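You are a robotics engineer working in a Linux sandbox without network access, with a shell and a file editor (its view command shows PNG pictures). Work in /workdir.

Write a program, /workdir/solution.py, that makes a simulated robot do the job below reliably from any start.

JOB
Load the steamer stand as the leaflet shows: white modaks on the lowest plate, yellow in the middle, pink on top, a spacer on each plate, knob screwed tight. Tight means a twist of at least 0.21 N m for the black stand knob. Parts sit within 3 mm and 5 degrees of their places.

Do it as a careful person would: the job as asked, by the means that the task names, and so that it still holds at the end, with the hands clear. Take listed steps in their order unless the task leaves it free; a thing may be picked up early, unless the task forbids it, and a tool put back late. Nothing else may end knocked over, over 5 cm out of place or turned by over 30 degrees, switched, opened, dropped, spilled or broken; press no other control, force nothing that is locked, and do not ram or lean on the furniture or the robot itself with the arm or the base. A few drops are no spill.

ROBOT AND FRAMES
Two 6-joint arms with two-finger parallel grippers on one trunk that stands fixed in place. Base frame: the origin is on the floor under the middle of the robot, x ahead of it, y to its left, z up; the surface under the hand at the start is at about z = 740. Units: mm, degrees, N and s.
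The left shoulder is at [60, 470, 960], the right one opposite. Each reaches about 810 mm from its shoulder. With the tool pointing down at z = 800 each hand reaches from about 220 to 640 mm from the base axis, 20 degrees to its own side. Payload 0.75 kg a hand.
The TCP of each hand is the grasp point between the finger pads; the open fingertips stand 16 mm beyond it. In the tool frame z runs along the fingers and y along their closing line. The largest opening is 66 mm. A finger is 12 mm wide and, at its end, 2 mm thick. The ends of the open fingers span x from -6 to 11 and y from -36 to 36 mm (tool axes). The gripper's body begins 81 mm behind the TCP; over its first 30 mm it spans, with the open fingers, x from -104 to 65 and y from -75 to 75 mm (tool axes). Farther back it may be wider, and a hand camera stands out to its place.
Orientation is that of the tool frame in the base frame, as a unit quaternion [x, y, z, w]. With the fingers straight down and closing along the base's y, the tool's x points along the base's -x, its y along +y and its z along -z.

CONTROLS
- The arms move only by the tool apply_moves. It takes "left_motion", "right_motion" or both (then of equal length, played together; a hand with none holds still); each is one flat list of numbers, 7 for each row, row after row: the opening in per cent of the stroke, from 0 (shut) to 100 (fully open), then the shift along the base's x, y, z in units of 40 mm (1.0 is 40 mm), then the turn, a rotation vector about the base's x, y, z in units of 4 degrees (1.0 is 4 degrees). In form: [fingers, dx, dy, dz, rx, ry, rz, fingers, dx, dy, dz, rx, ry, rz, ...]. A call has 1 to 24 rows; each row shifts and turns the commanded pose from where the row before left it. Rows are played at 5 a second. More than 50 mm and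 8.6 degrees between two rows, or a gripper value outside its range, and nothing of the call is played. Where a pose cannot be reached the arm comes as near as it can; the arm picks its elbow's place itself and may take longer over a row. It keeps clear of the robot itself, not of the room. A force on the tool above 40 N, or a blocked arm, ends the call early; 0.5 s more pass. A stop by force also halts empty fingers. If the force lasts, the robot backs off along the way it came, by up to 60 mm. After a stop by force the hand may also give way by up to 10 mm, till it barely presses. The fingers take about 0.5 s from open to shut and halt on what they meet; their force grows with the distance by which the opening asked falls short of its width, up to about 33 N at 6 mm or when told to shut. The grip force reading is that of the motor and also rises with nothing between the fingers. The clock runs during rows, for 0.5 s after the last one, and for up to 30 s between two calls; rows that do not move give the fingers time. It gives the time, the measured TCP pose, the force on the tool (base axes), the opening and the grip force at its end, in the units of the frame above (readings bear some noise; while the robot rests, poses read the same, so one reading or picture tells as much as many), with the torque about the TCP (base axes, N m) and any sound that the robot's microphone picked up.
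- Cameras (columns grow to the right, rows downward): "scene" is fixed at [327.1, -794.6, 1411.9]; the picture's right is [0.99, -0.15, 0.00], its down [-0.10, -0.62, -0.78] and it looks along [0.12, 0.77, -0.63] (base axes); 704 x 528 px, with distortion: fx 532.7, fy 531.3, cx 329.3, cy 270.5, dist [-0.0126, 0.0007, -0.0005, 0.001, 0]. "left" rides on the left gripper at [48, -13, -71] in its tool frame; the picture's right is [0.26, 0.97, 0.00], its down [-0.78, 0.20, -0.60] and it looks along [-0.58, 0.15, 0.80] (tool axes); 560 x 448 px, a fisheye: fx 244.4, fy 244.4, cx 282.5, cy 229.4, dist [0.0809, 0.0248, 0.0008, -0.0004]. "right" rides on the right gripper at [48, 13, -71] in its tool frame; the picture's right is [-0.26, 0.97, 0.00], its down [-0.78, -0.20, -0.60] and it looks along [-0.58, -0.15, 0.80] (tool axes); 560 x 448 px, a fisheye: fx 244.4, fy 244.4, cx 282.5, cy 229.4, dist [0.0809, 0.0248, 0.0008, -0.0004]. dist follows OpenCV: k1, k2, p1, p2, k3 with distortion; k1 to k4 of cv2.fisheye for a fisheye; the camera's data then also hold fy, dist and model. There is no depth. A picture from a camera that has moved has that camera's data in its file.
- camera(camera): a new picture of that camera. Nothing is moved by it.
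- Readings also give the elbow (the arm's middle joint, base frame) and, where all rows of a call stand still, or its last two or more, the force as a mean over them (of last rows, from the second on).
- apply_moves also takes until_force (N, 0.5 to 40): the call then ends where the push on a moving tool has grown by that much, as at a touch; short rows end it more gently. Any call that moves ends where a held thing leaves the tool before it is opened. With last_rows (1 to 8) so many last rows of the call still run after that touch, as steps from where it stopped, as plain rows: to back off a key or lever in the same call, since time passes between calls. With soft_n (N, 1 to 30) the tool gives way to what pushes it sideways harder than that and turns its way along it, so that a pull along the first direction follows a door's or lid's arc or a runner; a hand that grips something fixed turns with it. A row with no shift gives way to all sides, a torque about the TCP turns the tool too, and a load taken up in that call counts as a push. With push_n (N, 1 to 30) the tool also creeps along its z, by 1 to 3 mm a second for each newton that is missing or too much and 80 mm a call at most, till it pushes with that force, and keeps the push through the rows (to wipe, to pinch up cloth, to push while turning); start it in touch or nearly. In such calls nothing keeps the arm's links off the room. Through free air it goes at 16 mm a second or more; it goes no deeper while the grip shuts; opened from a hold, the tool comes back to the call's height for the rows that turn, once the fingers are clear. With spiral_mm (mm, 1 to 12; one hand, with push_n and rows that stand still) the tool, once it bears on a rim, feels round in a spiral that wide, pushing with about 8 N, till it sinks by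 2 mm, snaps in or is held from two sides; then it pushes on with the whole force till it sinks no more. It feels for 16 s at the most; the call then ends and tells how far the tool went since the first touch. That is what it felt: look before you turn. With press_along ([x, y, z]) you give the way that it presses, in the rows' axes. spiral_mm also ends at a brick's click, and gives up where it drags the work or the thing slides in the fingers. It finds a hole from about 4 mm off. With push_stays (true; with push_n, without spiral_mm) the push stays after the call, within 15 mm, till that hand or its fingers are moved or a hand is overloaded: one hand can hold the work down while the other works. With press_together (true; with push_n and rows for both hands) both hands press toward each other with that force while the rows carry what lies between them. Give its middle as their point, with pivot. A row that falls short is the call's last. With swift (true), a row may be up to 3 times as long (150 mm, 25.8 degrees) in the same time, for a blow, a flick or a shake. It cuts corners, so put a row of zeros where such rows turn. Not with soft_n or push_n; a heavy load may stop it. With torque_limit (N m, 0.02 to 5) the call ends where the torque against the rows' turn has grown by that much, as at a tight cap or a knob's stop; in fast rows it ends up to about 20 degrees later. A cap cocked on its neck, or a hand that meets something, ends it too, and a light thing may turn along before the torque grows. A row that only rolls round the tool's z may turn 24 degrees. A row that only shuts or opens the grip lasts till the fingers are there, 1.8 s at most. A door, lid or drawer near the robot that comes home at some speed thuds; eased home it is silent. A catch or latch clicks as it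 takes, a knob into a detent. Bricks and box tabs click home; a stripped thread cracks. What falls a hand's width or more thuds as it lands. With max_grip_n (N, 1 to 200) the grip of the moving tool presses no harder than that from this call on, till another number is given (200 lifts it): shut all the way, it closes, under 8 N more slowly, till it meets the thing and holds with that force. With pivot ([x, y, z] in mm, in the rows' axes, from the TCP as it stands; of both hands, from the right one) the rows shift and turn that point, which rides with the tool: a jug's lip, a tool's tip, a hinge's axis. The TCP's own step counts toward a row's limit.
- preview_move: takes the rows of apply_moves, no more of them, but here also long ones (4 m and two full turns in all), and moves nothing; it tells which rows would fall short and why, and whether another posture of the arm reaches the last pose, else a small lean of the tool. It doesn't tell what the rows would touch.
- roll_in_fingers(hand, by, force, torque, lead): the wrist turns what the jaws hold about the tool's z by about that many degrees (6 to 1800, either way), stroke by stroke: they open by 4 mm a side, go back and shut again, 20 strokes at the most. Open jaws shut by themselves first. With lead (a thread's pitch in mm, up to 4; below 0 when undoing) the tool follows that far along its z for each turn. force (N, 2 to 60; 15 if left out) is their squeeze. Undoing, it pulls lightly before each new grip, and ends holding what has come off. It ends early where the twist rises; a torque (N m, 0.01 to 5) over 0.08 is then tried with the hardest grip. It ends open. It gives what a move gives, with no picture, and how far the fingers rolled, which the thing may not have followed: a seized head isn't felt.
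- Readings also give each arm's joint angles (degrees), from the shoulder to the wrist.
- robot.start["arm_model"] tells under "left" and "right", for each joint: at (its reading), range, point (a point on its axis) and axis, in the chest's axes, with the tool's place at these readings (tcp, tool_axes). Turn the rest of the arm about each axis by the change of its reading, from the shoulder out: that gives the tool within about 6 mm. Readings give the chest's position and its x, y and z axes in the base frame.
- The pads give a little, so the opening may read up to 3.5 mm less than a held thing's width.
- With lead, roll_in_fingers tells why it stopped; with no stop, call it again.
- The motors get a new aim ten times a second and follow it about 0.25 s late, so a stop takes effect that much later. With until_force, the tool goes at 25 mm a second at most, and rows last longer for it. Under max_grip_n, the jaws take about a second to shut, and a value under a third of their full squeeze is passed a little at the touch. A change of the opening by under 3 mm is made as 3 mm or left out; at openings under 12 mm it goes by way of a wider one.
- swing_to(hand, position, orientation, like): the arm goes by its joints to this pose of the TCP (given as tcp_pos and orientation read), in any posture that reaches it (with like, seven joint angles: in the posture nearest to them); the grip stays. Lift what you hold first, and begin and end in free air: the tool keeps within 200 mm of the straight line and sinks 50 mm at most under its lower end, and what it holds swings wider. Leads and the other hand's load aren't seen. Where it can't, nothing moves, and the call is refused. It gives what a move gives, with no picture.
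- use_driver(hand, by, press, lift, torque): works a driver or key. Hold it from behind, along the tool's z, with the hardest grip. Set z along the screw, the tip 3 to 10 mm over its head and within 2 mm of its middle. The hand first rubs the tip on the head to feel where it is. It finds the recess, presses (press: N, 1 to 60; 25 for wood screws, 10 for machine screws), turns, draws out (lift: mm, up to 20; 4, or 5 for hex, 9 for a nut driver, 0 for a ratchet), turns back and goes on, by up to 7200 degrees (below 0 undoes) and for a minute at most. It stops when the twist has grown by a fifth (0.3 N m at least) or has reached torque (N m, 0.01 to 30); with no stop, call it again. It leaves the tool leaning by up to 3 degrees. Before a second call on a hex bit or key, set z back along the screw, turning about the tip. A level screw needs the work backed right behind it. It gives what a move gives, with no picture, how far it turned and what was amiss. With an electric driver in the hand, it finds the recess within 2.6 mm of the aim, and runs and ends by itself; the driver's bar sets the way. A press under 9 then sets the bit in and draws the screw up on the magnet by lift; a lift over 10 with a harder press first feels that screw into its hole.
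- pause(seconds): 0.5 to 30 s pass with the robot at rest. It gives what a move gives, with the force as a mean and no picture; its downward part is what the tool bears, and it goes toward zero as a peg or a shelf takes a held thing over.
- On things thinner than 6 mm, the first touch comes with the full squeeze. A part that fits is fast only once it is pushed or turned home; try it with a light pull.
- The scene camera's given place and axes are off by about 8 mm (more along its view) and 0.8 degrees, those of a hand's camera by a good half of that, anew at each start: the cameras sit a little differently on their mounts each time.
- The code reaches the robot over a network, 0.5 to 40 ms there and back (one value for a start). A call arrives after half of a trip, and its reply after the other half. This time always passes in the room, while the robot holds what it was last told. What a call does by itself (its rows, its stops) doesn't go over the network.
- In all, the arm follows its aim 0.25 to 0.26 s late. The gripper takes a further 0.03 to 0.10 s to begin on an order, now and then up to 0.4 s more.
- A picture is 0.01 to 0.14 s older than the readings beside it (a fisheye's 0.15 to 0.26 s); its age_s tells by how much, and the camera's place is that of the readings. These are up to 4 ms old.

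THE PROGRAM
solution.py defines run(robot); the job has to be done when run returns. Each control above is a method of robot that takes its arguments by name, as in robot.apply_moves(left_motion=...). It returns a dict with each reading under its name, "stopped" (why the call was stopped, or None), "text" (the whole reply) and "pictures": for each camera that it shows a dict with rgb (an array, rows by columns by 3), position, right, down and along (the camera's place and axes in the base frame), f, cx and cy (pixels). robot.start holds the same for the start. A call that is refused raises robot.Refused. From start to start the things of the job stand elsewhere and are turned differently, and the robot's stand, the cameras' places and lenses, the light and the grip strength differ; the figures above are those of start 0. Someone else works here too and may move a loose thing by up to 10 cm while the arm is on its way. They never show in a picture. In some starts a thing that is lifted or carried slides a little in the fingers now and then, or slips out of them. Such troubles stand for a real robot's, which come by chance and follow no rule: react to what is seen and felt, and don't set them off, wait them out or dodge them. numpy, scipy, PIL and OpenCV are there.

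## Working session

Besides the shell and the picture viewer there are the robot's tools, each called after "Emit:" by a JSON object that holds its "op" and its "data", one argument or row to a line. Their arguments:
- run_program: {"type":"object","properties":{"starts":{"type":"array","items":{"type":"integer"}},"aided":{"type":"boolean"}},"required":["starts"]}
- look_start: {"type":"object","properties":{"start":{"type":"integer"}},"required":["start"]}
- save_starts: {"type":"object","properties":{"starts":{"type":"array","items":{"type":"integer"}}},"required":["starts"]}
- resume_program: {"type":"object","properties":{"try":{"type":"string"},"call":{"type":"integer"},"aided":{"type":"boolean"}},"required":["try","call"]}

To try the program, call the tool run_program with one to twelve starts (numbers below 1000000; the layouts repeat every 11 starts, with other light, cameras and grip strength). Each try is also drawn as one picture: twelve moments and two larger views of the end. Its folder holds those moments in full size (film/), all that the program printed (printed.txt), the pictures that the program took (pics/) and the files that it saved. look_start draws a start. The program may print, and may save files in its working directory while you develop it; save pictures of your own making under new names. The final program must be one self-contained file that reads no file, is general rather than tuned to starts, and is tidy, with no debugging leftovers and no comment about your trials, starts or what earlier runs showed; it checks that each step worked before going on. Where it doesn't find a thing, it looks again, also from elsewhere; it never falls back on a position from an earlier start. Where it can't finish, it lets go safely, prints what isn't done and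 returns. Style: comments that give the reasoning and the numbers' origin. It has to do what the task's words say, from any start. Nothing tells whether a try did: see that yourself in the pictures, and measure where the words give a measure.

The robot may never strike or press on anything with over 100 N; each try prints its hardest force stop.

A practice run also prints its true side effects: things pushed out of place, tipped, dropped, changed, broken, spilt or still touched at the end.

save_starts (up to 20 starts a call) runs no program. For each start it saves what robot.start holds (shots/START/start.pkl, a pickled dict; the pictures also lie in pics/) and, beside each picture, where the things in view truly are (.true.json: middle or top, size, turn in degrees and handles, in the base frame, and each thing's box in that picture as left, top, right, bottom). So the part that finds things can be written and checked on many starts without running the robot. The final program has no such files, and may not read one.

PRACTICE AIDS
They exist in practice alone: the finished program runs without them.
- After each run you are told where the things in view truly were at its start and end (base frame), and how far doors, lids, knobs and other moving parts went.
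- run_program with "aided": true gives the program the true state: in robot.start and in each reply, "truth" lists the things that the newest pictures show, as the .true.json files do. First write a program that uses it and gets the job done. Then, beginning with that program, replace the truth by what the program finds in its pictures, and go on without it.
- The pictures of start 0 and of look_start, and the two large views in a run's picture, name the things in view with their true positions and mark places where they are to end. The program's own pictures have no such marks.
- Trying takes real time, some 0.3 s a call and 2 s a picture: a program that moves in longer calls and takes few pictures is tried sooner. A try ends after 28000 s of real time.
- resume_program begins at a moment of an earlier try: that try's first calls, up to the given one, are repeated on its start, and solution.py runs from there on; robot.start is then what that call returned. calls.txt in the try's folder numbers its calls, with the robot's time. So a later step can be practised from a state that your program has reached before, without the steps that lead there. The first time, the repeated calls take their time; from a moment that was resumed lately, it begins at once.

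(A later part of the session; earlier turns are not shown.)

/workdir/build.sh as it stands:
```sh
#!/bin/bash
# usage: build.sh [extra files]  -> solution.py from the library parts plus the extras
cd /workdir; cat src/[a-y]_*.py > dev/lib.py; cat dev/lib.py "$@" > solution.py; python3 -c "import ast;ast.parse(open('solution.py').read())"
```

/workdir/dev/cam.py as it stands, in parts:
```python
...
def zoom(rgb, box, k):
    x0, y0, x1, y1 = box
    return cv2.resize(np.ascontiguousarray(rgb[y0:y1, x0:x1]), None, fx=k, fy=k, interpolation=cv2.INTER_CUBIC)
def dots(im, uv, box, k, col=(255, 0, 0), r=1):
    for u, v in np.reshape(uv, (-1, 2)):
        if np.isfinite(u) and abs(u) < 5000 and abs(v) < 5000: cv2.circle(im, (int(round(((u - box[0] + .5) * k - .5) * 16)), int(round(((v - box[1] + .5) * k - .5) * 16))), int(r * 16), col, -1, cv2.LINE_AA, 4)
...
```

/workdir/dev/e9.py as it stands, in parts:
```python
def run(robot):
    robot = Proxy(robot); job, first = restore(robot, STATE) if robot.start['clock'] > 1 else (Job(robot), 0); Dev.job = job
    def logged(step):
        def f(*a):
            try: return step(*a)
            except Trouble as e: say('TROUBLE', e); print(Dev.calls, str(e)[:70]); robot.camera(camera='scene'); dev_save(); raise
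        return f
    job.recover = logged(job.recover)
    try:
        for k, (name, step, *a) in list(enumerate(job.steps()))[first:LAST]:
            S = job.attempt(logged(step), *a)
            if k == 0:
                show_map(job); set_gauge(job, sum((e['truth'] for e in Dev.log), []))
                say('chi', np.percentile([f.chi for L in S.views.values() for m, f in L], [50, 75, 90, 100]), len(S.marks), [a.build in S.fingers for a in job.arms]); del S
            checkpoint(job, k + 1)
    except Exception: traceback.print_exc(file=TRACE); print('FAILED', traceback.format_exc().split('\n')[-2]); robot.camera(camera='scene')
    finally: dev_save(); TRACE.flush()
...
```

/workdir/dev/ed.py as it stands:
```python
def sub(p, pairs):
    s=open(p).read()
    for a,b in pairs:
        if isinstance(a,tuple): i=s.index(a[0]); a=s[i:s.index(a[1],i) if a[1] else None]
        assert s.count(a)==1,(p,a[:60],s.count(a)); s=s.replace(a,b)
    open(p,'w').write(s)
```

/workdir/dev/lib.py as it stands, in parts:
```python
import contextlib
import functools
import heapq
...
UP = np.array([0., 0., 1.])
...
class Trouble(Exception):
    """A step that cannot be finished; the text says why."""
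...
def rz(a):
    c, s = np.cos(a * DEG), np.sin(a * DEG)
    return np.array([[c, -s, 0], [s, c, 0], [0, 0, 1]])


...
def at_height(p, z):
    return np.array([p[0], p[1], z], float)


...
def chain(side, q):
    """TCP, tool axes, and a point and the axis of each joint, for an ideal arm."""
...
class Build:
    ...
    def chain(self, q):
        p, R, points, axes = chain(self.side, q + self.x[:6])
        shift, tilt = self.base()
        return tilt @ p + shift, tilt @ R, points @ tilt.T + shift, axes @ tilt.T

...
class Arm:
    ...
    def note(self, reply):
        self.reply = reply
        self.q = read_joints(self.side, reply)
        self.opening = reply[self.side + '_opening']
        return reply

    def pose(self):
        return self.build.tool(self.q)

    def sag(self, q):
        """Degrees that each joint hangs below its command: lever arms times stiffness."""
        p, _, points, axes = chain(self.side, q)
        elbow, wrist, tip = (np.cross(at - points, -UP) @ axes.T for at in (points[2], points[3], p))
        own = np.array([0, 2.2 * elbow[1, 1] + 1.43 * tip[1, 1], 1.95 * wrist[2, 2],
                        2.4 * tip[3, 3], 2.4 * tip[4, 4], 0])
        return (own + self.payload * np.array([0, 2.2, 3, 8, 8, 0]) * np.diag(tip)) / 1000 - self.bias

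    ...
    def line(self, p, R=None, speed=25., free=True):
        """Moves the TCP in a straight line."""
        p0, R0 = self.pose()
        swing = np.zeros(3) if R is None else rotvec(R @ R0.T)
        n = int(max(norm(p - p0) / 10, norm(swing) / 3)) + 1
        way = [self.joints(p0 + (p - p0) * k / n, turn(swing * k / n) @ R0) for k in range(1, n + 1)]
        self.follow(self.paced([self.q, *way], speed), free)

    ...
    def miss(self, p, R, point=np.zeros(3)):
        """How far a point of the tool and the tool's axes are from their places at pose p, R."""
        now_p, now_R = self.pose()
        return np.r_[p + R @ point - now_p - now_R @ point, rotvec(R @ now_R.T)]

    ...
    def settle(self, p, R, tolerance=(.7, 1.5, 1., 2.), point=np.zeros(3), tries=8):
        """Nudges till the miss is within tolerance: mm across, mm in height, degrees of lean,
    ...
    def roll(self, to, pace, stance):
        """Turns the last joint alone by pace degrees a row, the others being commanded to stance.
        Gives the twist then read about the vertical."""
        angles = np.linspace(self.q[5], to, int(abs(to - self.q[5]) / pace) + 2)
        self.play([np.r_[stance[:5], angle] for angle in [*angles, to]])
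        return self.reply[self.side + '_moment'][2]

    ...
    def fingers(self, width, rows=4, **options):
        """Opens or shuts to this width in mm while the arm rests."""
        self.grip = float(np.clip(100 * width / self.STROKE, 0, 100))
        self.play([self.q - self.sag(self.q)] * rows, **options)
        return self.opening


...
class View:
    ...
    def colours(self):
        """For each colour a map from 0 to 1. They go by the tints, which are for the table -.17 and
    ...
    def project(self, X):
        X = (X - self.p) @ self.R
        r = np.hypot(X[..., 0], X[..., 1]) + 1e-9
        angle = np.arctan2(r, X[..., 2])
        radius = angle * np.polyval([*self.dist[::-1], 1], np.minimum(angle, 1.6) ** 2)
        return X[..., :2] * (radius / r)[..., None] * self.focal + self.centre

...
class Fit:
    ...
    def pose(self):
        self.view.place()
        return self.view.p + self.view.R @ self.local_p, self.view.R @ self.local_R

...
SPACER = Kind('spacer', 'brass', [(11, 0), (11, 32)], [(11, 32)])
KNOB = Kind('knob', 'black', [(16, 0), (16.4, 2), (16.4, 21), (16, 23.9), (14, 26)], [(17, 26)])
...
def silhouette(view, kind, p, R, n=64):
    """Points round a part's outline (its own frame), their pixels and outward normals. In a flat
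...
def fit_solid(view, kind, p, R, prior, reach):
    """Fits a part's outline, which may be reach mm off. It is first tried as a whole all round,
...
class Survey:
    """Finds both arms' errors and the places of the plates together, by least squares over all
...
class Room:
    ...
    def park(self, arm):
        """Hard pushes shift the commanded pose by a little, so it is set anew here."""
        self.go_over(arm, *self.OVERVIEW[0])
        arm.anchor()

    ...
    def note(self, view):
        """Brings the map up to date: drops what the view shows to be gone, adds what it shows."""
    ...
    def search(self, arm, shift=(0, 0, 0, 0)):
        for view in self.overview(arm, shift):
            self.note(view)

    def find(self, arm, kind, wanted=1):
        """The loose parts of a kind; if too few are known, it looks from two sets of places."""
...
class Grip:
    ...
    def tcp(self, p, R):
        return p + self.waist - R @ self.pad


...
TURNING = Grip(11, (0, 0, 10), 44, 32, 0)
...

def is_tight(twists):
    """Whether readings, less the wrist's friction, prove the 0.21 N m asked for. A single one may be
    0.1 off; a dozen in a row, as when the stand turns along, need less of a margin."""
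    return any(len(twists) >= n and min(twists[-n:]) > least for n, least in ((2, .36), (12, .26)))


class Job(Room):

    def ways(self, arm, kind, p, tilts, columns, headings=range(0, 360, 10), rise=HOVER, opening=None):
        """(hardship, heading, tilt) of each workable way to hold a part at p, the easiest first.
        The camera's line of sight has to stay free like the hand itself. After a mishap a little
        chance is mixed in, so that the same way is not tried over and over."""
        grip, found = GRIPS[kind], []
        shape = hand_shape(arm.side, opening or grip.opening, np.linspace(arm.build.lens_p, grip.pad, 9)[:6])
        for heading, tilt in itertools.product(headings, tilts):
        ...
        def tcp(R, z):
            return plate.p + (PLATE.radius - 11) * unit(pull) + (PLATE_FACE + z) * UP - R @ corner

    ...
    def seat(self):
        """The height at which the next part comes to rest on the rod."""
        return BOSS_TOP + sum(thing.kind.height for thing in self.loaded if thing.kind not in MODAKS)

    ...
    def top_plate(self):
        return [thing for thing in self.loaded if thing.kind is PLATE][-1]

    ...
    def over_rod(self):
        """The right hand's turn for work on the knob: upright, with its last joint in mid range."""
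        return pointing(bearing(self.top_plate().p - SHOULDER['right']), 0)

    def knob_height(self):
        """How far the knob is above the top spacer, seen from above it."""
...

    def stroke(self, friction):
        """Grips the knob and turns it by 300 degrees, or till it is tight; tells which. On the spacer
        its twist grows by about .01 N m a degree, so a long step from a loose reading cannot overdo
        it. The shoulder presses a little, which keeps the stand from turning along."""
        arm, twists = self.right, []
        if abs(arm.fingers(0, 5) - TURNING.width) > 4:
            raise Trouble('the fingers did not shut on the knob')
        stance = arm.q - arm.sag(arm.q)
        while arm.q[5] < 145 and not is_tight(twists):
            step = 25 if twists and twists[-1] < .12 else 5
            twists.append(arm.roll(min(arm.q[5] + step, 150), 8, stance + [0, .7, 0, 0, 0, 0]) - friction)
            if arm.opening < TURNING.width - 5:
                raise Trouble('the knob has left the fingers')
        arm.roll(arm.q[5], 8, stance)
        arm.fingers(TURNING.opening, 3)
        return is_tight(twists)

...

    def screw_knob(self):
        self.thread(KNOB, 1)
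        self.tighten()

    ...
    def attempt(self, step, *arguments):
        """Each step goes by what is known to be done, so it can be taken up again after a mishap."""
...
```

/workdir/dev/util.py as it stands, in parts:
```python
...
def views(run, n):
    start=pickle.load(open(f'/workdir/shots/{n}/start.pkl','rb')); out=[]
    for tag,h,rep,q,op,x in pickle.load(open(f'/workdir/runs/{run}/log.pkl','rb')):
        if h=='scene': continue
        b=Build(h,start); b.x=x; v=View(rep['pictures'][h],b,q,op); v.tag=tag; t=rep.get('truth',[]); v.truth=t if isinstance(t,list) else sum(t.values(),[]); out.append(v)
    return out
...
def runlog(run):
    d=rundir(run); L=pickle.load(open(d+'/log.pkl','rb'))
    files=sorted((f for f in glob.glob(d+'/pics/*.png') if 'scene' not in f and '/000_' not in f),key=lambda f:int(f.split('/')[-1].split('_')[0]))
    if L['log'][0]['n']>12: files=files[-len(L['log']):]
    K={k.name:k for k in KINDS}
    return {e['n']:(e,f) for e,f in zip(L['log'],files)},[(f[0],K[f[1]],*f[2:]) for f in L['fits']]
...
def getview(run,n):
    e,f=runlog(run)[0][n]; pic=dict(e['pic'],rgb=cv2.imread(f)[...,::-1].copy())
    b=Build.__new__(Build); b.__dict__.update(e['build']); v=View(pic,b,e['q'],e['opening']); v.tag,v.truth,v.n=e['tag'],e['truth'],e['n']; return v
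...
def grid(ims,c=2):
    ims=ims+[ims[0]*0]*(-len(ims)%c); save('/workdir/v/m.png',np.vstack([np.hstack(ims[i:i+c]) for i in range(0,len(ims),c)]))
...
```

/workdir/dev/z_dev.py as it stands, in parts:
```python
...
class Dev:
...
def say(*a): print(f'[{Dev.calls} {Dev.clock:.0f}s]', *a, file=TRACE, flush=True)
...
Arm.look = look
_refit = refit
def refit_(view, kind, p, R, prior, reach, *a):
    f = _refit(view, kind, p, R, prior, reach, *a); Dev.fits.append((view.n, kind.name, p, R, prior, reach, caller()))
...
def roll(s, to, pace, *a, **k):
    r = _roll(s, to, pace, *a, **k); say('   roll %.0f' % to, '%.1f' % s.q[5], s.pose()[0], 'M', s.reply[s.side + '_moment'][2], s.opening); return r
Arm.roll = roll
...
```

```bash
cd /workdir; cat > /tmp/p.py <<'EOF'
import sys; sys.path.insert(0,'dev')
from ed import sub
sub('src/g_job.py',[
(('def is_tight(twists):','class Job(Room)'),'''def is_tight(twists):
    """Whether readings, less the wrist's friction, prove the 0.21 N m asked for. A single one may be
    0.1 off. Where weak fingers slip or the stand turns along, more of them make up for the margin."""
    return any(sum(twist > least for twist in twists) >= n for n, least in ((2, .36), (4, .31), (12, .27)))


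'''),
(('    def stroke(self, friction):','    def screw_knob(self)'),'''    def stroke(self, friction, twists):
        """Grips the knob and turns it by 300 degrees, till it is tight or till the fingers slip, and
        adds to the twists read. On the spacer they grow by about .01 N m a degree, so a long step
        from a loose knob cannot overdo it. The shoulder presses a little, which keeps the stand from
        turning along."""
        arm = self.right
        width = arm.fingers(0, 5)
        if abs(width - TURNING.width) > 4:
            raise Trouble('the fingers did not shut on the knob')
        stance = arm.q - arm.sag(arm.q)
        while arm.q[5] < 145 and arm.opening > width - 2 and not is_tight(twists):
            step = 25 if twists and max(twists[-3:]) < .12 else 5
            twists.append(arm.roll(min(arm.q[5] + step, 150), 8, stance + [0, .7, 0, 0, 0, 0]) - friction)
        arm.roll(arm.q[5], 8, stance)
        arm.fingers(TURNING.opening, 3)

    def tighten(self):
        """The last joint turns the knob while the others hold their place: roll_in_fingers lets the
        soft arm sink with each stroke. The grip is low enough for the knob's whole way down. Rolling
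        back with open fingers tells how much of a twist reading is the wrist's own friction."""
        arm, R, frictions, twists = self.right, self.over_rod(), [], []
        arm.fingers(TURNING.opening, 3, max_grip_n=200)
        self.knob_height()
        p = TURNING.tcp(at_height(self.top_plate().p, self.seat() - KNOB.height + 2), R)
        arm.line(p + 5 * UP, R, 12)

        def centre(*tolerances):
            if not any(arm.settle(p, rz(-arm.miss(p, R)[5]) @ R, each, TURNING.pad, 4) for each in tolerances):
                raise Trouble('the hand does not get to the knob')

        while not is_tight(twists):
            if len(frictions) > 15:   # twice as many strokes as the thread needs
                raise Trouble('the knob does not get tight')
            centre((3, 8, 3, 20))
            frictions.append(-arm.roll(-150, 20, arm.q - arm.sag(arm.q)))
            centre((1, 2, 1, 20), (2.5, 3, 2, 20))
            self.stroke(np.median(frictions), twists)
        arm.line(arm.pose()[0] + 35 * UP, speed=12, free=False)
        if self.knob_height() > 3.5:
            raise Trouble('the knob is stuck above the spacer')
        self.park(arm)

'''),
])
sub('src/b_arm.py',[
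('''        Gives the twist then read about the vertical."""''','''        Gives the twist then read about that joint's axis."""'''),
("return self.reply[self.side + '_moment'][2]","return -chain(self.side, self.q)[1][:, 2] @ self.reply[self.side + '_moment']"),
])
sub('src/f_room.py',[("            self.note(view)\n        return survey\n","            self.note(view)\n")])
sub('src/a_geom.py',[("import contextlib\n",'''"""Loads the modak steamer stand.

The leaflet's order is: plate, spacer and four modaks on each of three levels (white, yellow,
pink), then the knob. The left hand threads plates, spacers and knob on the rod; the right hand
sets the modaks in their cups and screws the knob tight. All places are measured with the hand
cameras, after both arms have been calibrated on the plates. Each step is checked by sight or
feel, and taken up again after a mishap. Units are mm, degrees, N and N m.
"""

import contextlib
''')])
sub('dev/z_dev.py',[
("'M', s.reply[s.side + '_moment'][2], s.opening)","'M', s.reply[s.side + '_moment'][2], '%.2f' % r, s.opening)"),
("            S = job.attempt(logged(step), *a)","            job.attempt(logged(step), *a)"),
("                say('chi', np.percentile([f.chi for L in S.views.values() for m, f in L], [50, 75, 90, 100]), len(S.marks), [a.build in S.fingers for a in job.arms]); del S\n",
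 "                S = Dev.survey; say('chi', np.percentile([f.chi for L in S.views.values() for m, f in L], [50, 75, 90, 100]), len(S.marks), [a.build in S.fingers for a in job.arms], *[a.build.x for a in job.arms]); del S, Dev.survey\n"),
("_refit = refit\n","_Survey = Survey\ndef Survey(b):\n    Dev.survey = _Survey(b); return Dev.survey\n_refit = refit\n"),
])
EOF
python3 /tmp/p.py && ./build.sh dev/z_dev.py dev/e9.py && grep -n "Survey\." src/*.py; python3 -m pyflakes dev/lib.py 2>&1 | head
```

```text
python3.13: No module named pyflakesTraceback (most recent call last):
  File "/tmp/p.py", line 71, in <module>
    sub('dev/z_dev.py',[
    ~~~^^^^^^^^^^^^^^^^^
    ("'M', s.reply[s.side + '_moment'][2], s.opening)","'M', s.reply[s.side + '_moment'][2], '%.2f' % r, s.opening)"),
    ^^^^^^^^^^^^^^^^^^^^^^^^^^^^^^^^^^^^^^^^^^^^^^^^^^^^^^^^^^^^^^^^^^^^^^^^^^^^^^^^^^^^^^^^^^^^^^^^^^^^^^^^^^^^^^^^^^
    ...<3 lines>...
    ("_refit = refit\n","_Survey = Survey\ndef Survey(b):\n    Dev.survey = _Survey(b); return Dev.survey\n_refit = refit\n"),
    ^^^^^^^^^^^^^^^^^^^^^^^^^^^^^^^^^^^^^^^^^^^^^^^^^^^^^^^^^^^^^^^^^^^^^^^^^^^^^^^^^^^^^^^^^^^^^^^^^^^^^^^^^^^^^^^^^^^^^^^^^^
    ])
    ^^
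  File "/workdir/dev/ed.py", line 5, in sub
    assert s.count(a)==1,(p,a[:60],s.count(a)); s=s.replace(a,b)
           ^^^^^^^^^^^^^
AssertionError: ('dev/z_dev.py', '            S = job.attempt(logged(step), *a)', 0)
```

```bash
cd /workdir; grep -n "S = \|S\.views\|attempt" dev/z_dev.py dev/e9.py | cut -c1-200; cat dev/e9.py | head -40 | cut -c1-120
```

```text
dev/e9.py:11:            S = job.attempt(logged(step), *a)
dev/e9.py:14:                say('chi', np.percentile([f.chi for L in S.views.values() for m, f in L], [50, 75, 90, 100]), len(S.marks), [a.build in S.fingers for a in job.arms]); del S
def run(robot):
    robot = Proxy(robot); job, first = restore(robot, STATE) if robot.start['clock'] > 1 else (Job(robot), 0); Dev.job =
    def logged(step):
        def f(*a):
            try: return step(*a)
            except Trouble as e: say('TROUBLE', e); print(Dev.calls, str(e)[:70]); robot.camera(camera='scene'); dev_sav
        return f
    job.recover = logged(job.recover)
    try:
        for k, (name, step, *a) in list(enumerate(job.steps()))[first:LAST]:
            S = job.attempt(logged(step), *a)
            if k == 0:
                show_map(job); set_gauge(job, sum((e['truth'] for e in Dev.log), []))
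                say('chi', np.percentile([f.chi for L in S.views.values() for m, f in L], [50, 75, 90, 100]), len(S.mark
            checkpoint(job, k + 1)
    except Exception: traceback.print_exc(file=TRACE); print('FAILED', traceback.format_exc().split('\n')[-2]); robot.ca
    finally: dev_save(); TRACE.flush()
LAST = 99
```

```bash
cd /workdir; cat > /tmp/p.py <<'EOF'
import sys; sys.path.insert(0,'dev')
from ed import sub
sub('dev/z_dev.py',[
("'M', s.reply[s.side + '_moment'][2], s.opening)","'M', s.reply[s.side + '_moment'][2], '%.2f' % r, s.opening)"),
("_refit = refit\n","_Survey = Survey\ndef Survey(b):\n    Dev.survey = _Survey(b); return Dev.survey\n_refit = refit\n"),
])
sub('dev/e9.py',[
("            S = job.attempt(logged(step), *a)","            job.attempt(logged(step), *a)"),
("                say('chi', np.percentile([f.chi for L in S.views.values() for m, f in L], [50, 75, 90, 100]), len(S.marks), [a.build in S.fingers for a in job.arms]); del S\n",
 "                S = Dev.survey; say('chi', np.percentile([f.chi for L in S.views.values() for m, f in L], [50, 75, 90, 100]), len(S.marks), [a.build in S.fingers for a in job.arms], *[a.build.x for a in job.arms]); del S, Dev.survey\n"),
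])
EOF
python3 /tmp/p.py && ./build.sh dev/z_dev.py dev/e9.py && grep -n "Survey\." src/*.py; grep -n "twists\|def roll" src/*.py | head -20
```

```text
src/b_arm.py:163:    def roll(self, to, pace, stance):
src/g_job.py:43:def is_tight(twists):
src/g_job.py:46:    return any(sum(twist > least for twist in twists) >= n for n, least in ((2, .36), (4, .31), (12, .27)))
src/g_job.py:570:    def stroke(self, friction, twists):
src/g_job.py:572:        adds to the twists read. On the spacer they grow by about .01 N m a degree, so a long step
src/g_job.py:580:        while arm.q[5] < 145 and arm.opening > width - 2 and not is_tight(twists):
src/g_job.py:581:            step = 25 if twists and max(twists[-3:]) < .12 else 5
src/g_job.py:582:            twists.append(arm.roll(min(arm.q[5] + step, 150), 8, stance + [0, .7, 0, 0, 0, 0]) - friction)
src/g_job.py:590:        arm, R, frictions, twists = self.right, self.over_rod(), [], []
src/g_job.py:600:        while not is_tight(twists):
src/g_job.py:606:            self.stroke(np.median(frictions), twists)
```

Emit:
{"op": "run_program", "data": {
  "starts": [33,34,35,36,37,38]
}}

```text
start 33: the program ran to its end; ended at 1885 s after 963 calls; force stops 0; side effects: none; picture: runs/030_start33/film.png
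truly, at the start (base frame, mm): steamer stand foot middle [551.0, -63.0, 840.0], turned -96.0 degrees; steamer plate middle [435.0, 147.0, 750.0], turned -78.0 degrees; brass spacer middle [369.0, 281.0, 756.0], turned -13.0 degrees; white modak middle [387.0, -437.0, 764.0], turned 1.0 degrees; white modak middle [345.0, -300.0, 764.0], turned -73.0 degrees; white modak middle [551.0, -236.0, 764.0], turned -100.0 degrees; white modak middle [573.0, -305.0, 764.0], turned -63.0 degrees; steamer plate middle [692.0, 129.0, 750.0], turned -85.0 degrees; brass spacer middle [506.0, 394.0, 756.0], turned 106.0 degrees; yellow modak middle [594.0, -374.0, 764.0], turned -26.0 degrees; yellow modak middle [504.0, -326.0, 764.0], turned -174.0 degrees; yellow modak middle [456.0, -416.0, 764.0], turned 112.0 degrees; yellow modak middle [483.0, -257.0, 764.0], turned 149.0 degrees; steamer plate middle [681.0, 376.0, 750.0], turned 145.0 degrees; brass spacer middle [302.0, 220.0, 756.0], turned 136.0 degrees; pink modak middle [414.0, -278.0, 764.0], turned 38.0 degrees
truly, at the end (base frame, mm): steamer stand foot middle [308.0, -22.0, 840.0], turned -78.0 degrees; steamer plate middle [309.0, -21.0, 780.0], turned 149.0 degrees; white modak middle [321.0, -70.0, 794.0], turned -82.0 degrees; white modak middle [261.0, -32.0, 794.0], turned 52.0 degrees; steamer plate middle [309.0, -22.0, 884.0], turned -36.0 degrees; yellow modak middle [321.0, -71.0, 846.0], turned -93.0 degrees; yellow modak middle [359.0, -10.0, 846.0], turned -158.0 degrees; yellow modak middle [261.0, -34.0, 846.0], turned -80.0 degrees; steamer plate middle [309.0, -22.0, 832.0], turned 59.0 degrees; brass spacer middle [309.0, -22.0, 910.0], turned -72.0 degrees; pink modak middle [359.0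, -13.0, 897.0], turned -154.0 degrees; pink modak middle [260.0, -29.0, 897.0], turned 74.0 degrees; pink modak middle [317.0, -71.0, 897.0], turned -48.0 degrees; pink modak middle [300.0, 27.0, 897.0], turned -138.0 degrees; black stand knob middle [308.0, -22.0, 939.0], turned -132.0 degrees; steel tray with a banana leaf middle [469.0, -337.0, 744.0], turned -73.0 degrees
124 the spacer is not where it was
149 the spacer is not where it was
174 the spacer is not where it was
199 the spacer is not where it was
224 the spacer is not where it was
250 the spacer is not where it was
425 the left arm was stopped: stopped in row 8 (left hand): the held thing

start 34: the program ran to its end; ended at 1501 s after 747 calls; force stops 0; side effects: none; picture: runs/030_start34/film.png
truly, at the start (base frame, mm): steamer stand foot middle [581.0, -140.0, 840.0], turned -92.0 degrees; steamer plate middle [461.0, 67.0, 750.0], turned -101.0 degrees; brass spacer middle [468.0, 220.0, 756.0], turned 160.0 degrees; white modak middle [446.0, -463.0, 764.0], turned -15.0 degrees; white modak middle [443.0, -319.0, 764.0], turned -89.0 degrees; white modak middle [659.0, -315.0, 764.0], turned -116.0 degrees; white modak middle [660.0, -387.0, 764.0], turned -79.0 degrees; steamer plate middle [671.0, 102.0, 750.0], turned -78.0 degrees; brass spacer middle [377.0, 274.0, 756.0], turned -149.0 degrees; yellow modak middle [662.0, -459.0, 764.0], turned -42.0 degrees; yellow modak middle [588.0, -389.0, 764.0], turned 170.0 degrees; yellow modak middle [518.0, -462.0, 764.0], turned 96.0 degrees; yellow modak middle [587.0, -317.0, 764.0], turned 133.0 degrees; steamer plate middle [666.0, 368.0, 750.0], turned 107.0 degrees; brass spacer middle [519.0, 235.0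, 756.0], turned 156.0 degrees; pink modak middle [515.0, -318.0, 764.0], turned 22.0 degrees
truly, at the end (base frame, mm): steamer stand foot middle [317.0, -18.0, 840.0], turned -64.0 degrees; steamer plate middle [317.0, -18.0, 780.0], turned -124.0 degrees; white modak middle [268.0, -26.0, 794.0], turned -166.0 degrees; white modak middle [326.0, -67.0, 794.0], turned 83.0 degrees; steamer plate middle [317.0, -17.0, 884.0], turned -123.0 degrees; yellow modak middle [366.0, -9.0, 846.0], turned 71.0 degrees; yellow modak middle [327.0, -67.0, 846.0], turned -167.0 degrees; yellow modak middle [268.0, -28.0, 846.0], turned -97.0 degrees; steamer plate middle [317.0, -18.0, 832.0], turned 56.0 degrees; brass spacer middle [317.0, -18.0, 910.0], turned 177.0 degrees; pink modak middle [307.0, 32.0, 897.0], turned -81.0 degrees; pink modak middle [366.0, -7.0, 897.0], turned -116.0 degrees; pink modak middle [328.0, -65.0, 897.0], turned -4.0 degrees; pink modak middle [268.0, -27.0, 897.0], turned -41.0 degrees; black stand knob middle [317.0, -18.0, 939.0], turned -164.0 degrees; steel tray with a banana leaf middle [552.0, -389.0, 744.0], turned -89.0 degrees

start 35: the program ran to its end; ended at 1589 s after 789 calls; force stops 0; side effects: none; picture: runs/030_start35/film.png
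truly, at the start (base frame, mm): steamer stand foot middle [448.0, -66.0, 840.0], turned 160.0 degrees; steamer plate middle [458.0, 172.0, 750.0], turned -87.0 degrees; brass spacer middle [407.0, 404.0, 756.0], turned 109.0 degrees; white modak middle [450.0, -427.0, 764.0], turned -18.0 degrees; white modak middle [455.0, -283.0, 764.0], turned -92.0 degrees; white modak middle [671.0, -290.0, 764.0], turned -119.0 degrees; white modak middle [668.0, -362.0, 764.0], turned -82.0 degrees; steamer plate middle [689.0, 114.0, 750.0], turned -75.0 degrees; brass spacer middle [520.0, 390.0, 756.0], turned -3.0 degrees; yellow modak middle [666.0, -434.0, 764.0], turned -45.0 degrees; yellow modak middle [596.0, -359.0, 764.0], turned 167.0 degrees; yellow modak middle [522.0, -429.0, 764.0], turned 93.0 degrees; yellow modak middle [599.0, -287.0, 764.0], turned 130.0 degrees; steamer plate middle [758.0, 330.0, 750.0], turned -79.0 degrees; brass spacer middle [462.0, 327.0, 756.0], turned -130.0 degrees; pink modak middle [527.0, -285.0, 764.0], turned 19.0 degrees
truly, at the end (base frame, mm): steamer stand foot middle [313.0, -21.0, 840.0], turned 150.0 degrees; steamer plate middle [314.0, -21.0, 780.0], turned 151.0 degrees; white modak middle [300.0, 26.0, 794.0], turned 61.0 degrees; white modak middle [265.0, -36.0, 794.0], turned 40.0 degrees; white modak middle [328.0, -71.0, 794.0], turned 24.0 degrees; steamer plate middle [313.0, -21.0, 884.0], turned -123.0 degrees; brass spacer middle [313.0, -21.0, 910.0], turned -51.0 degrees; yellow modak middle [362.0, -9.0, 846.0], turned 112.0 degrees; yellow modak middle [326.0, -69.0, 846.0], turned -162.0 degrees; yellow modak middle [264.0, -34.0, 846.0], turned -69.0 degrees; yellow modak middle [299.0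, 28.0, 846.0], turned 122.0 degrees; steamer plate middle [313.0, -21.0, 832.0], turned 150.0 degrees; pink modak middle [362.0, -11.0, 897.0], turned -173.0 degrees; pink modak middle [324.0, -70.0, 897.0], turned 146.0 degrees; pink modak middle [264.0, -33.0, 897.0], turned -72.0 degrees; pink modak middle [304.0, 30.0, 897.0], turned -159.0 degrees
202 the white modak is not where it was

start 36: the program ran to its end; ended at 1697 s after 841 calls; force stops 0; side effects: none; picture: runs/030_start36/film.png
truly, at the start (base frame, mm): steamer stand foot middle [594.0, -87.0, 840.0], turned 85.0 degrees; steamer plate middle [431.0, 99.0, 750.0], turned -84.0 degrees; brass spacer middle [272.0, 172.0, 756.0], turned -163.0 degrees; white modak middle [470.0, -439.0, 764.0], turned 2.0 degrees; white modak middle [425.0, -302.0, 764.0], turned -72.0 degrees; white modak middle [631.0, -235.0, 764.0], turned -99.0 degrees; white modak middle [653.0, -304.0, 764.0], turned -62.0 degrees; steamer plate middle [689.0, 116.0, 750.0], turned -86.0 degrees; brass spacer middle [412.0, 291.0, 756.0], turned -117.0 degrees; yellow modak middle [675.0, -372.0, 764.0], turned -25.0 degrees; yellow modak middle [585.0, -326.0, 764.0], turned -173.0 degrees; yellow modak middle [539.0, -417.0, 764.0], turned 113.0 degrees; yellow modak middle [562.0, -258.0, 764.0], turned 150.0 degrees; steamer plate middle [626.0, 376.0, 750.0], turned -86.0 degrees; brass spacer middle [509.0, 327.0, 756.0], turned -164.0 degrees; pink modak middle [494.0, -280.0, 764.0], turned 39.0 degrees
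truly, at the end (base frame, mm): steamer stand foot middle [311.0, -24.0, 840.0], turned 109.0 degrees; steamer plate middle [311.0, -24.0, 780.0], turned -121.0 degrees; white modak middle [262.0, -35.0, 794.0], turned -172.0 degrees; white modak middle [322.0, -71.0, 794.0], turned -16.0 degrees; steamer plate middle [311.0, -24.0, 884.0], turned -125.0 degrees; yellow modak middle [325.0, -73.0, 846.0], turned -95.0 degrees; yellow modak middle [263.0, -38.0, 846.0], turned -86.0 degrees; yellow modak middle [359.0, -11.0, 846.0], turned -72.0 degrees; steamer plate middle [311.0, -25.0, 832.0], turned 151.0 degrees; brass spacer middle [311.0, -24.0, 910.0], turned -142.0 degrees; pink modak middle [262.0, -31.0, 897.0], turned 38.0 degrees; pink modak middle [360.0, -14.0, 897.0], turned -86.0 degrees; pink modak middle [302.0, 26.0, 897.0], turned -58.0 degrees; pink modak middle [319.0, -72.0, 897.0], turned 55.0 degrees; black stand knob middle [311.0, -24.0, 939.0], turned -23.0 degrees; steel tray with a banana leaf middle [550.0, -337.0, 744.0], turned -72.0 degrees
229 the white modak is not where it was

start 37: the program ran to its end; ended at 1598 s after 787 calls; force stops 0; side effects: none; picture: runs/030_start37/film.png
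truly, at the start (base frame, mm): steamer stand foot middle [529.0, -82.0, 840.0], turned 57.0 degrees; steamer plate middle [410.0, 126.0, 750.0], turned -90.0 degrees; brass spacer middle [479.0, 320.0, 756.0], turned 104.0 degrees; white modak middle [484.0, -390.0, 764.0], turned -16.0 degrees; white modak middle [483.0, -246.0, 764.0], turned -90.0 degrees; white modak middle [699.0, -245.0, 764.0], turned -117.0 degrees; white modak middle [699.0, -317.0, 764.0], turned -80.0 degrees; steamer plate middle [616.0, 159.0, 750.0], turned -78.0 degrees; brass spacer middle [427.0, 244.0, 756.0], turned -132.0 degrees; yellow modak middle [700.0, -389.0, 764.0], turned -43.0 degrees; yellow modak middle [627.0, -317.0, 764.0], turned 169.0 degrees; yellow modak middle [556.0, -389.0, 764.0], turned 95.0 degrees; yellow modak middle [627.0, -245.0, 764.0], turned 132.0 degrees; steamer plate middle [754.0, 402.0, 750.0], turned -121.0 degrees; brass spacer middle [592.0, 347.0, 756.0], turned 82.0 degrees; pink modak middle [555.0, -245.0, 764.0], turned 21.0 degrees
truly, at the end (base frame, mm): steamer stand foot middle [318.0, -26.0, 840.0], turned 77.0 degrees; steamer plate middle [318.0, -26.0, 780.0], turned 148.0 degrees; white modak middle [270.0, -36.0, 794.0], turned 122.0 degrees; white modak middle [330.0, -74.0, 794.0], turned -10.0 degrees; steamer plate middle [318.0, -25.0, 832.0], turned 149.0 degrees; yellow modak middle [330.0, -76.0, 846.0], turned 4.0 degrees; yellow modak middle [270.0, -38.0, 846.0], turned 175.0 degrees; yellow modak middle [366.0, -12.0, 846.0], turned 65.0 degrees; steamer plate middle [319.0, -26.0, 884.0], turned 150.0 degrees; brass spacer middle [318.0, -26.0, 910.0], turned 34.0 degrees; pink modak middle [331.0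, -76.0, 897.0], turned 15.0 degrees; pink modak middle [367.0, -13.0, 897.0], turned -152.0 degrees; pink modak middle [271.0, -39.0, 897.0], turned -23.0 degrees; pink modak middle [305.0, 22.0, 897.0], turned -143.0 degrees; black stand knob middle [318.0, -26.0, 939.0], turned -69.0 degrees; steel tray with a banana leaf middle [591.0, -317.0, 744.0], turned -90.0 degrees
321 the yellow modak is not where it was

start 38: the program ran to its end; ended at 1511 s after 758 calls; force stops 0; side effects: none; picture: runs/030_start38/film.png
truly, at the start (base frame, mm): steamer stand foot middle [453.0, 35.0, 840.0], turned -114.0 degrees; steamer plate middle [513.0, 245.0, 750.0], turned -105.0 degrees; brass spacer middle [528.0, 527.0, 756.0], turned -122.0 degrees; white modak middle [474.0, -321.0, 764.0], turned -23.0 degrees; white modak middle [492.0, -178.0, 764.0], turned -97.0 degrees; white modak middle [706.0, -205.0, 764.0], turned -124.0 degrees; white modak middle [697.0, -277.0, 764.0], turned -87.0 degrees; steamer plate middle [737.0, 226.0, 750.0], turned -72.0 degrees; brass spacer middle [535.0, 377.0, 756.0], turned -67.0 degrees; yellow modak middle [688.0, -348.0, 764.0], turned -50.0 degrees; yellow modak middle [626.0, -268.0, 764.0], turned 162.0 degrees; yellow modak middle [545.0, -330.0, 764.0], turned 88.0 degrees; yellow modak middle [635.0, -196.0, 764.0], turned 125.0 degrees; steamer plate middle [773.0, 467.0, 750.0], turned -37.0 degrees; brass spacer middle [374.0, 381.0, 756.0], turned 3.0 degrees; pink modak middle [564.0, -187.0, 764.0], turned 14.0 degrees
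truly, at the end (base frame, mm): steamer stand foot middle [316.0, -25.0, 840.0], turned -139.0 degrees; steamer plate middle [316.0, -25.0, 780.0], turned 150.0 degrees; brass spacer middle [316.0, -25.0, 910.0], turned -123.0 degrees; white modak middle [268.0, -38.0, 794.0], turned 125.0 degrees; white modak middle [329.0, -74.0, 794.0], turned -54.0 degrees; steamer plate middle [316.0, -25.0, 884.0], turned -125.0 degrees; yellow modak middle [325.0, -73.0, 846.0], turned -141.0 degrees; yellow modak middle [268.0, -33.0, 846.0], turned -147.0 degrees; yellow modak middle [366.0, -18.0, 846.0], turned -89.0 degrees; steamer plate middle [316.0, -25.0, 832.0], turned -125.0 degrees; pink modak middle [307.0, 23.0, 897.0], turned 62.0 degrees; pink modak middle [365.0, -18.0, 897.0], turned -58.0 degrees; pink modak middle [325.0, -75.0, 897.0], turned 145.0 degrees; pink modak middle [267.0, -34.0, 897.0], turned -73.0 degrees; black stand knob middle [316.0, -25.0, 939.0], turned -172.0 degrees; steel tray with a banana leaf middle [590.0, -263.0, 744.0], turned -97.0 degrees
81 the rod is not where it was
```

```bash
cd /workdir; awk -F'[][ ]' '$2>=105 && $2<=290' runs/030_start33/trace.txt | cut -c1-190 | head -90
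```

```text
[105 261s]    settle True 0 [-0.3  0.4 -0.3 -0.1  0.3  0.2]
[106 264s]    sink 9.0 [  0.9   0.1 -11.9] F [4.4, -4.2, -1.3]
[107 268s]    sink 9.0 0.6 [-0.5  0.1 -8.3] F [-2.4, 1.8, -2.2]
[108 268s]    check_hold<enter plate [308.3 -16.7 923.6] lean 2.5 d [ 0.  0.  0.  0. -0. -0.] holes 9 hold [17.4  0.  16.2] 
[110 272s]    check_hold<put_on_rod plate [307.8 -17.1 878.8] lean 0.3 d [-0. -0.  0. -0. -0.  0.] holes 7 hold [17.4  0.  16.2] 
[115 282s]    see_seated<put_on_rod plate [308.3 -17.8 770.3] lean 0.1 d [ 0.4  0.1  0.3 -0.1  0.1 -0.2] holes 19 
[115 282s] CHECKPOINT 2 MB 338 cpu 22
[115 282s] thread spacer 
[115 282s] locate_rod h-95 t52
[117 287s]    rod -0.13 at -17
[119 289s]    rod -0.05 at 3
[121 292s]    rod 0.12 at 21
[121 292s]  -> locate_rod [307.9 -17.5 740. ]
[121 292s] take left spacer [364.3 286.2 740. ] h-125 t52
[124 299s]    sight<take spacer NO FIT [364.3 286.2 740. ] 
[124 299s] TROUBLE the spacer is not where it was
[125 299s] recover
[130 311s] search left
[140 331s] thread spacer 
[140 331s] locate_rod h-95 t52
[142 336s]    rod 0.33 at -16
[144 339s]    rod -0.10 at 3
[146 342s]    rod -0.07 at 22
[146 342s]  -> locate_rod [308.  -18.1 740. ]
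[146 342s] take left spacer [364.6 285.6 740. ] h-125 t52
[149 348s]    sight<take spacer NO FIT [364.6 285.6 740. ] 
[149 348s] TROUBLE the spacer is not where it was
[150 348s] recover
[155 360s] search left
[165 380s] thread spacer 
[165 380s] locate_rod h-105 t52
[167 385s]    rod -1.74 at -27
[169 388s]    rod 0.08 at -8
[171 391s]    rod 0.19 at 12
[171 391s]  -> locate_rod [307.9 -15.2 740. ]
[171 391s] take left spacer [364.3 285.7 740. ] h-125 t52
[174 397s]    sight<take spacer NO FIT [364.3 285.7 740. ] 
[174 397s] TROUBLE the spacer is not where it was
[175 397s] recover
[180 409s] search left
[190 429s] thread spacer 
[190 429s] locate_rod h-100 t52
[192 435s]    rod 0.85 at -22
[194 437s]    rod 0.31 at -2
[196 440s]    rod -0.61 at 16
[196 440s]  -> locate_rod [308.  -17.5 740. ]
[196 440s] take left spacer [364.8 285.4 740. ] h-135 t52
[199 447s]    sight<take spacer NO FIT [364.8 285.4 740. ] 
[199 447s] TROUBLE the spacer is not where it was
[200 447s] recover
[205 459s] search left
[215 478s] thread spacer 
[215 478s] locate_rod h-95 t52
[217 484s]    rod -0.08 at -16
[219 486s]    rod -0.01 at 2
[221 489s]    rod 0.03 at 21
[221 489s]  -> locate_rod [308.  -17.3 740. ]
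[221 489s] take left spacer [364.4 285.6 740. ] h-135 t52
[224 496s]    sight<take spacer NO FIT [364.4 285.6 740. ] 
[224 496s] TROUBLE the spacer is not where it was
[225 496s] recover
[230 508s] search left
[240 527s] thread spacer 
[240 527s] locate_rod h-130 t52
[243 534s]    rod 0.76 at -52
[245 537s]    rod 0.48 at -32
[247 539s]    rod 0.55 at -14
[247 539s]  -> locate_rod [308.3 -18.  740. ]
[247 539s] take left spacer [364.7 285.4 740. ] h-135 t52
[250 546s]    sight<take spacer NO FIT [364.7 285.4 740. ] 
[250 546s] TROUBLE the spacer is not where it was
[251 546s] recover
[256 558s] search left
[266 578s] thread spacer 
[266 578s] locate_rod h-115 t52
[269 584s]    rod -0.21 at -37
[271 586s]    rod -0.22 at -17
[273 589s]    rod 0.13 at 1
[273 589s]  -> locate_rod [308.4 -17.4 740. ]
[273 589s] take left spacer [364.2 285.3 740. ] h-105 t52
[276 596s]    sight<take spacer [364.9 285.1 739.3] lean 0.1 d [ 0.7 -0.3 -0.7 -0.   0.1 -0.9] seen 1.00 share 0.36 fill 0.98 
[278 601s]    settle True 1 [ 0.1 -0.1 -0.2 -0.3  0.  -0.5]
[279 601s]    sight<take spacer [364.8 284.3 739.3] lean 0.1 d [-0.1 -0.7 -0.  -0.1 -0.1 -0.5] seen 1.00 share 0.78 fill 1.00 
[280 603s]    shut 21.1 22.2 q [ -6.  37. 121. -65.  55. 152.]
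[282 606s]    check_hold<take spacer [364.1 284.3 787.2] lean 1.1 d [ 0.3 -0.1  0.3 -1.  -0.3 -0.2] seen 0.94 share 0.72 fill 1.00 hold [17.2  0.4 17.1] 
[283 611s] enter left  h-115 t52
[284 611s]    check_hold<enter spacer [308.2 -16.9 966. ] lean 0.9 d [ 0.1  0.1 -0.1  0.7 -0.6 -0.2] seen 0.94 share 0.77 fill 1.00 hold [17.3  0.4 17. ] 
[285 614s]    settle True 0 [ 0.1  0.1 -1.  -0.   0.3  0.1]
[286 617s]    sink 9.0 [ 0.2 -0.3 -5.7] F [1.0, -2.9, 0.2]
[287 621s]    sink 9.0 0.6 [-0.4 -1.3 -6.5] F [-1.4, 1.0, -0.8]
```

View /workdir/runs/030_start33/film.png

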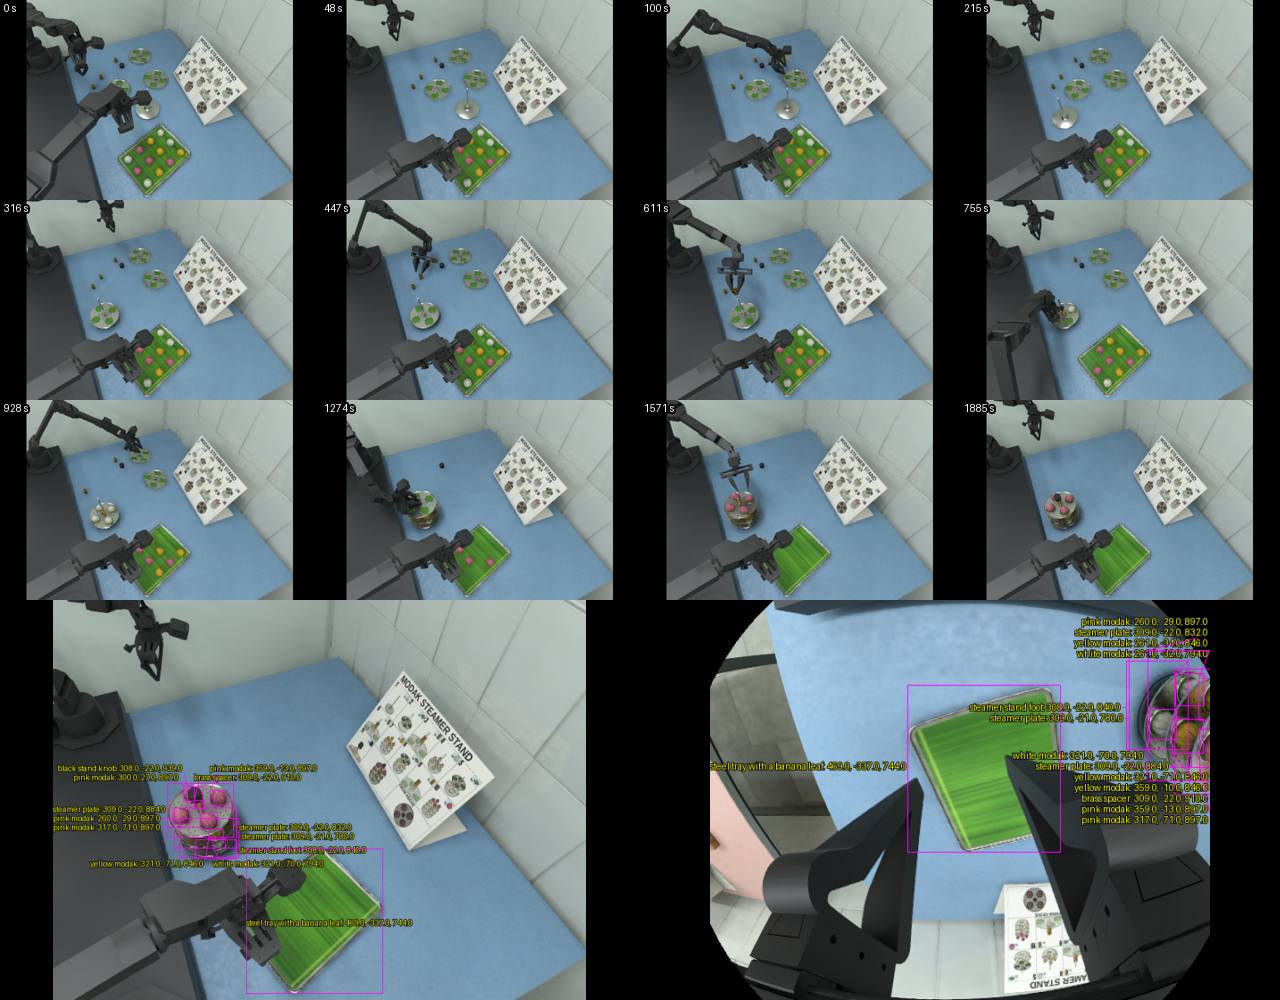

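```bash
cd /workdir; cat dev/util.py | cut -c1-220; cat dev/solid.py | cut -c1-220
```

```text
import pickle, sys, base64, json, time
sys.path.insert(0,'/workdir/dev')
from lib import *
from cam import zoom, dots, save
np.set_printoptions(precision=2, suppress=True, linewidth=200)
def views(run, n):
    start=pickle.load(open(f'/workdir/shots/{n}/start.pkl','rb')); out=[]
    for tag,h,rep,q,op,x in pickle.load(open(f'/workdir/runs/{run}/log.pkl','rb')):
        if h=='scene': continue
        b=Build(h,start); b.x=x; v=View(rep['pictures'][h],b,q,op); v.tag=tag; t=rep.get('truth',[]); v.truth=t if isinstance(t,list) else sum(t.values(),[]); out.append(v)
    return out
def side(v,p,w=30,lo=-8,hi=48,k=12):
    """picture rectified on the vertical plane through p that faces the camera"""
    d=unit(at_height(p-v.p,0)); e=np.cross(d,UP); s=np.arange(-w*k,w*k+1)/k; z=np.arange(hi*k,lo*k-1,-1)/k
    X=p+s[None,:,None]*e+z[:,None,None]*UP
    im=cv2.remap(v.rgb,v.project(X).astype(np.float32),None,cv2.INTER_CUBIC).clip(0,255).astype(np.uint8)
    for i in range(-w,w+1,5):
        for j in range(0,hi,5): cv2.circle(im,((i+w)*k,(hi-j)*k),1,(255,0,0),-1)
    return im
import glob
def rundir(run): return glob.glob(f'/workdir/runs/{run}*')[0]
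@functools.lru_cache(None)
def runlog(run):
    d=rundir(run); L=pickle.load(open(d+'/log.pkl','rb'))
    files=sorted((f for f in glob.glob(d+'/pics/*.png') if 'scene' not in f and '/000_' not in f),key=lambda f:int(f.split('/')[-1].split('_')[0]))
    if L['log'][0]['n']>12: files=files[-len(L['log']):]
    K={k.name:k for k in KINDS}
    return {e['n']:(e,f) for e,f in zip(L['log'],files)},[(f[0],K[f[1]],*f[2:]) for f in L['fits']]
@functools.lru_cache(6)
def getview(run,n):
    e,f=runlog(run)[0][n]; pic=dict(e['pic'],rgb=cv2.imread(f)[...,::-1].copy())
    b=Build.__new__(Build); b.__dict__.update(e['build']); v=View(pic,b,e['q'],e['opening']); v.tag,v.truth,v.n=e['tag'],e['truth'],e['n']; return v
def overlay(v,kind,p,R,col=(255,0,0),im=None,k=1.5):
    box=(0,0,560,448)
    if im is None: im=zoom(v.rgb.astype(np.uint8),box,k)
    if kind is PLATE: X=np.vstack([HOLES,np.repeat(CUPS,36,0)+CUP_RIM*UP+CUP_RADIUS*np.tile(ring(1,0,36),(4,1))])@R.T+p
    else: X=silhouette(v,kind,p,R)[0]@R.T+p
    dots(im,v.project(X[v.shows(X)]),box,k,col,1.2); return im
def grid(ims,c=2):
    ims=ims+[ims[0]*0]*(-len(ims)%c); save('/workdir/v/m.png',np.vstack([np.hstack(ims[i:i+c]) for i in range(0,len(ims),c)]))
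def load_state(path):
    d={}; exec(open(path).read(),d); st=pickle.loads(base64.b64decode(d['STATE'])); K={k.name:k for k in KINDS}; un=lambda t:t and Thing(K[t[0]],t[1],t[2])
    job=Job.__new__(Job); job.whim,job.dice=0.,np.random.default_rng(0); job.loose,job.loaded,job.overviews,job.arms=[un(t) for t in st['loose']],[un(t) for t in st['loaded']],[],[]
    for d in st['arms']:
        a=Arm.__new__(Arm); a.__dict__.update(d); a.build=Build.__new__(Build); a.build.__dict__.update(d['build']); a.held=un(d['held']); job.arms.append(a)
    job.left,job.right=job.arms; return job
def scenes(run): return [cv2.imread(f)[...,::-1].copy() for f in sorted(glob.glob(rundir(run)+'/pics/*scene.png'),key=lambda f:int(f.split('/')[-1].split('_')[0]))[1:]]
def jsonview(run,name,state,opening):
    d=rundir(run); pic=json.load(open(f'{d}/pics/{name}.json')); pic={k:(np.array(v) if isinstance(v,list) else v) for k,v in pic.items()}; pic['rgb']=cv2.imread(f'{d}/pics/{name}.png')[...,::-1].copy(); pic.setdefault('
    job=load_state(f'{d}/state_{state}.py'); side=name.split('_')[1]; b=getattr(job,side).build
    R=picture_axes(pic)@b.lens_R.T; q=ideal_joints(side,pic['position']-R@b.lens_p,R); v=View(pic,b,q,opening); v.job=job; return v
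Build.balance=np.ones(3)
import sys,re,os; sys.path.insert(0,'/workdir/dev')
from util import *
import lib
def cases(kind, runs):
    out=[]
    for r in runs:
        try: L,F=runlog(r)
        except Exception as e: continue
        st=sorted(glob.glob(rundir(r)+'/state_*.py'))
        if not st: continue
        d={}; exec(open(st[0]).read(),d); g=pickle.loads(base64.b64decode(d['STATE']))['gauge']
        if g is None: continue
        for f in F:
            if f[1] is not kind or f[0] not in L: continue
            T=[rz(g[0])@np.array(t['centre'],float)+g[1]-UP*t['size'][2]/2 for t in L[f[0]][0]['truth'] if kind.name in t['name']]
            if not T: continue
            t=min(T,key=lambda t:norm(t-f[2]))
            if norm(t-f[2])<9: out.append((r,f,t))
    return out
RUNS=[os.path.basename(d) for d in sorted(glob.glob('/workdir/runs/02[5-9]_*')+glob.glob('/workdir/runs/03*'))]
def evaluate(kind, C, fn=None):
    rows=[]
    for r,f,t in C:
        v=getview(r,f[0]); ahead=unit(at_height(f[2]-v.p,0)); el=np.degrees(np.arctan2(v.p[2]-f[2][2]-kind.height,norm((f[2]-v.p)[:2])))
        fit=(fn or refit)(v,*f[1:6])
        e=fit.pose()[0]-t if fit else np.full(3,np.nan)
        rows.append((f[6].split('<')[0]+('_far' if f[5]>8 and 'sight' in f[6] else ''),r,f[0],el,e@ahead,e@np.cross(UP,ahead),e[2],(f[2]-t)@ahead,fit.share if fit else 0))
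    return rows
def report(rows,big=2.5):
    for tag in sorted({r[0] for r in rows}):
        A=np.array([r[3:] for r in rows if r[0]==tag]); ok=~np.isnan(A[:,1]); B=A[ok]
        print(f'{tag:12s} n {len(A)} nofit {np.sum(~ok)} elev {np.percentile(A[:,0],[5,95]).round()} along {B[:,1].mean():.2f}±{B[:,1].std():.2f} side {B[:,2].mean():.2f}±{B[:,2].std():.2f} z {B[:,3].mean():.2f}±{B[:,3].
if __name__=='__main__':
    for kind in (SPACER,KNOB):
        C=cases(kind,RUNS); rows=evaluate(kind,C); print(kind.name); report(rows)
        print([(r[1][1:],r[2],r[0][:5],round(r[3]),round(r[4],1)) for r in rows if abs(r[4])>3][:40])
```

```bash
cd /workdir; cat > /tmp/a.py <<'EOF'
import sys; sys.path.insert(0,'/workdir/dev')
from util import *
run='030_start33'; L,F=runlog(run); ims=[]
for f in F:
    if f[0] in (124,199,276,279) and f[1] is SPACER:
        v=getview(run,f[0]); fit=fit_solid(v,*f[1:6]); p,R=fit.pose()
        print(f[0],p-f[2],fit.seen,fit.share,fit.fill)
        c=v.project(p+SPACER.middle); box=(int(c[0])-60,int(c[1])-50,int(c[0])+60,int(c[1])+50)
        im=zoom(v.rgb.clip(0,255).astype(np.uint8),box,4)
        dots(im,v.project(silhouette(v,SPACER,p,R)[0]@R.T+p),box,4,(255,0,0),1.2); ims.append(im)
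        cue=zoom(np.repeat(v.colours['brass'][...,None]*255,3,2).astype(np.uint8),box,4); ims.append(cue)
ims=[cv2.resize(i,(360,300)) for i in ims]
grid(ims,4)
EOF
python3 /tmp/a.py
```

```text
Traceback (most recent call last):
  File "/tmp/a.py", line 6, in <module>
    v=getview(run,f[0]); fit=fit_solid(v,*f[1:6]); p,R=fit.pose()
                                                       ^^^^^^^^
AttributeError: 'NoneType' object has no attribute 'pose'
```

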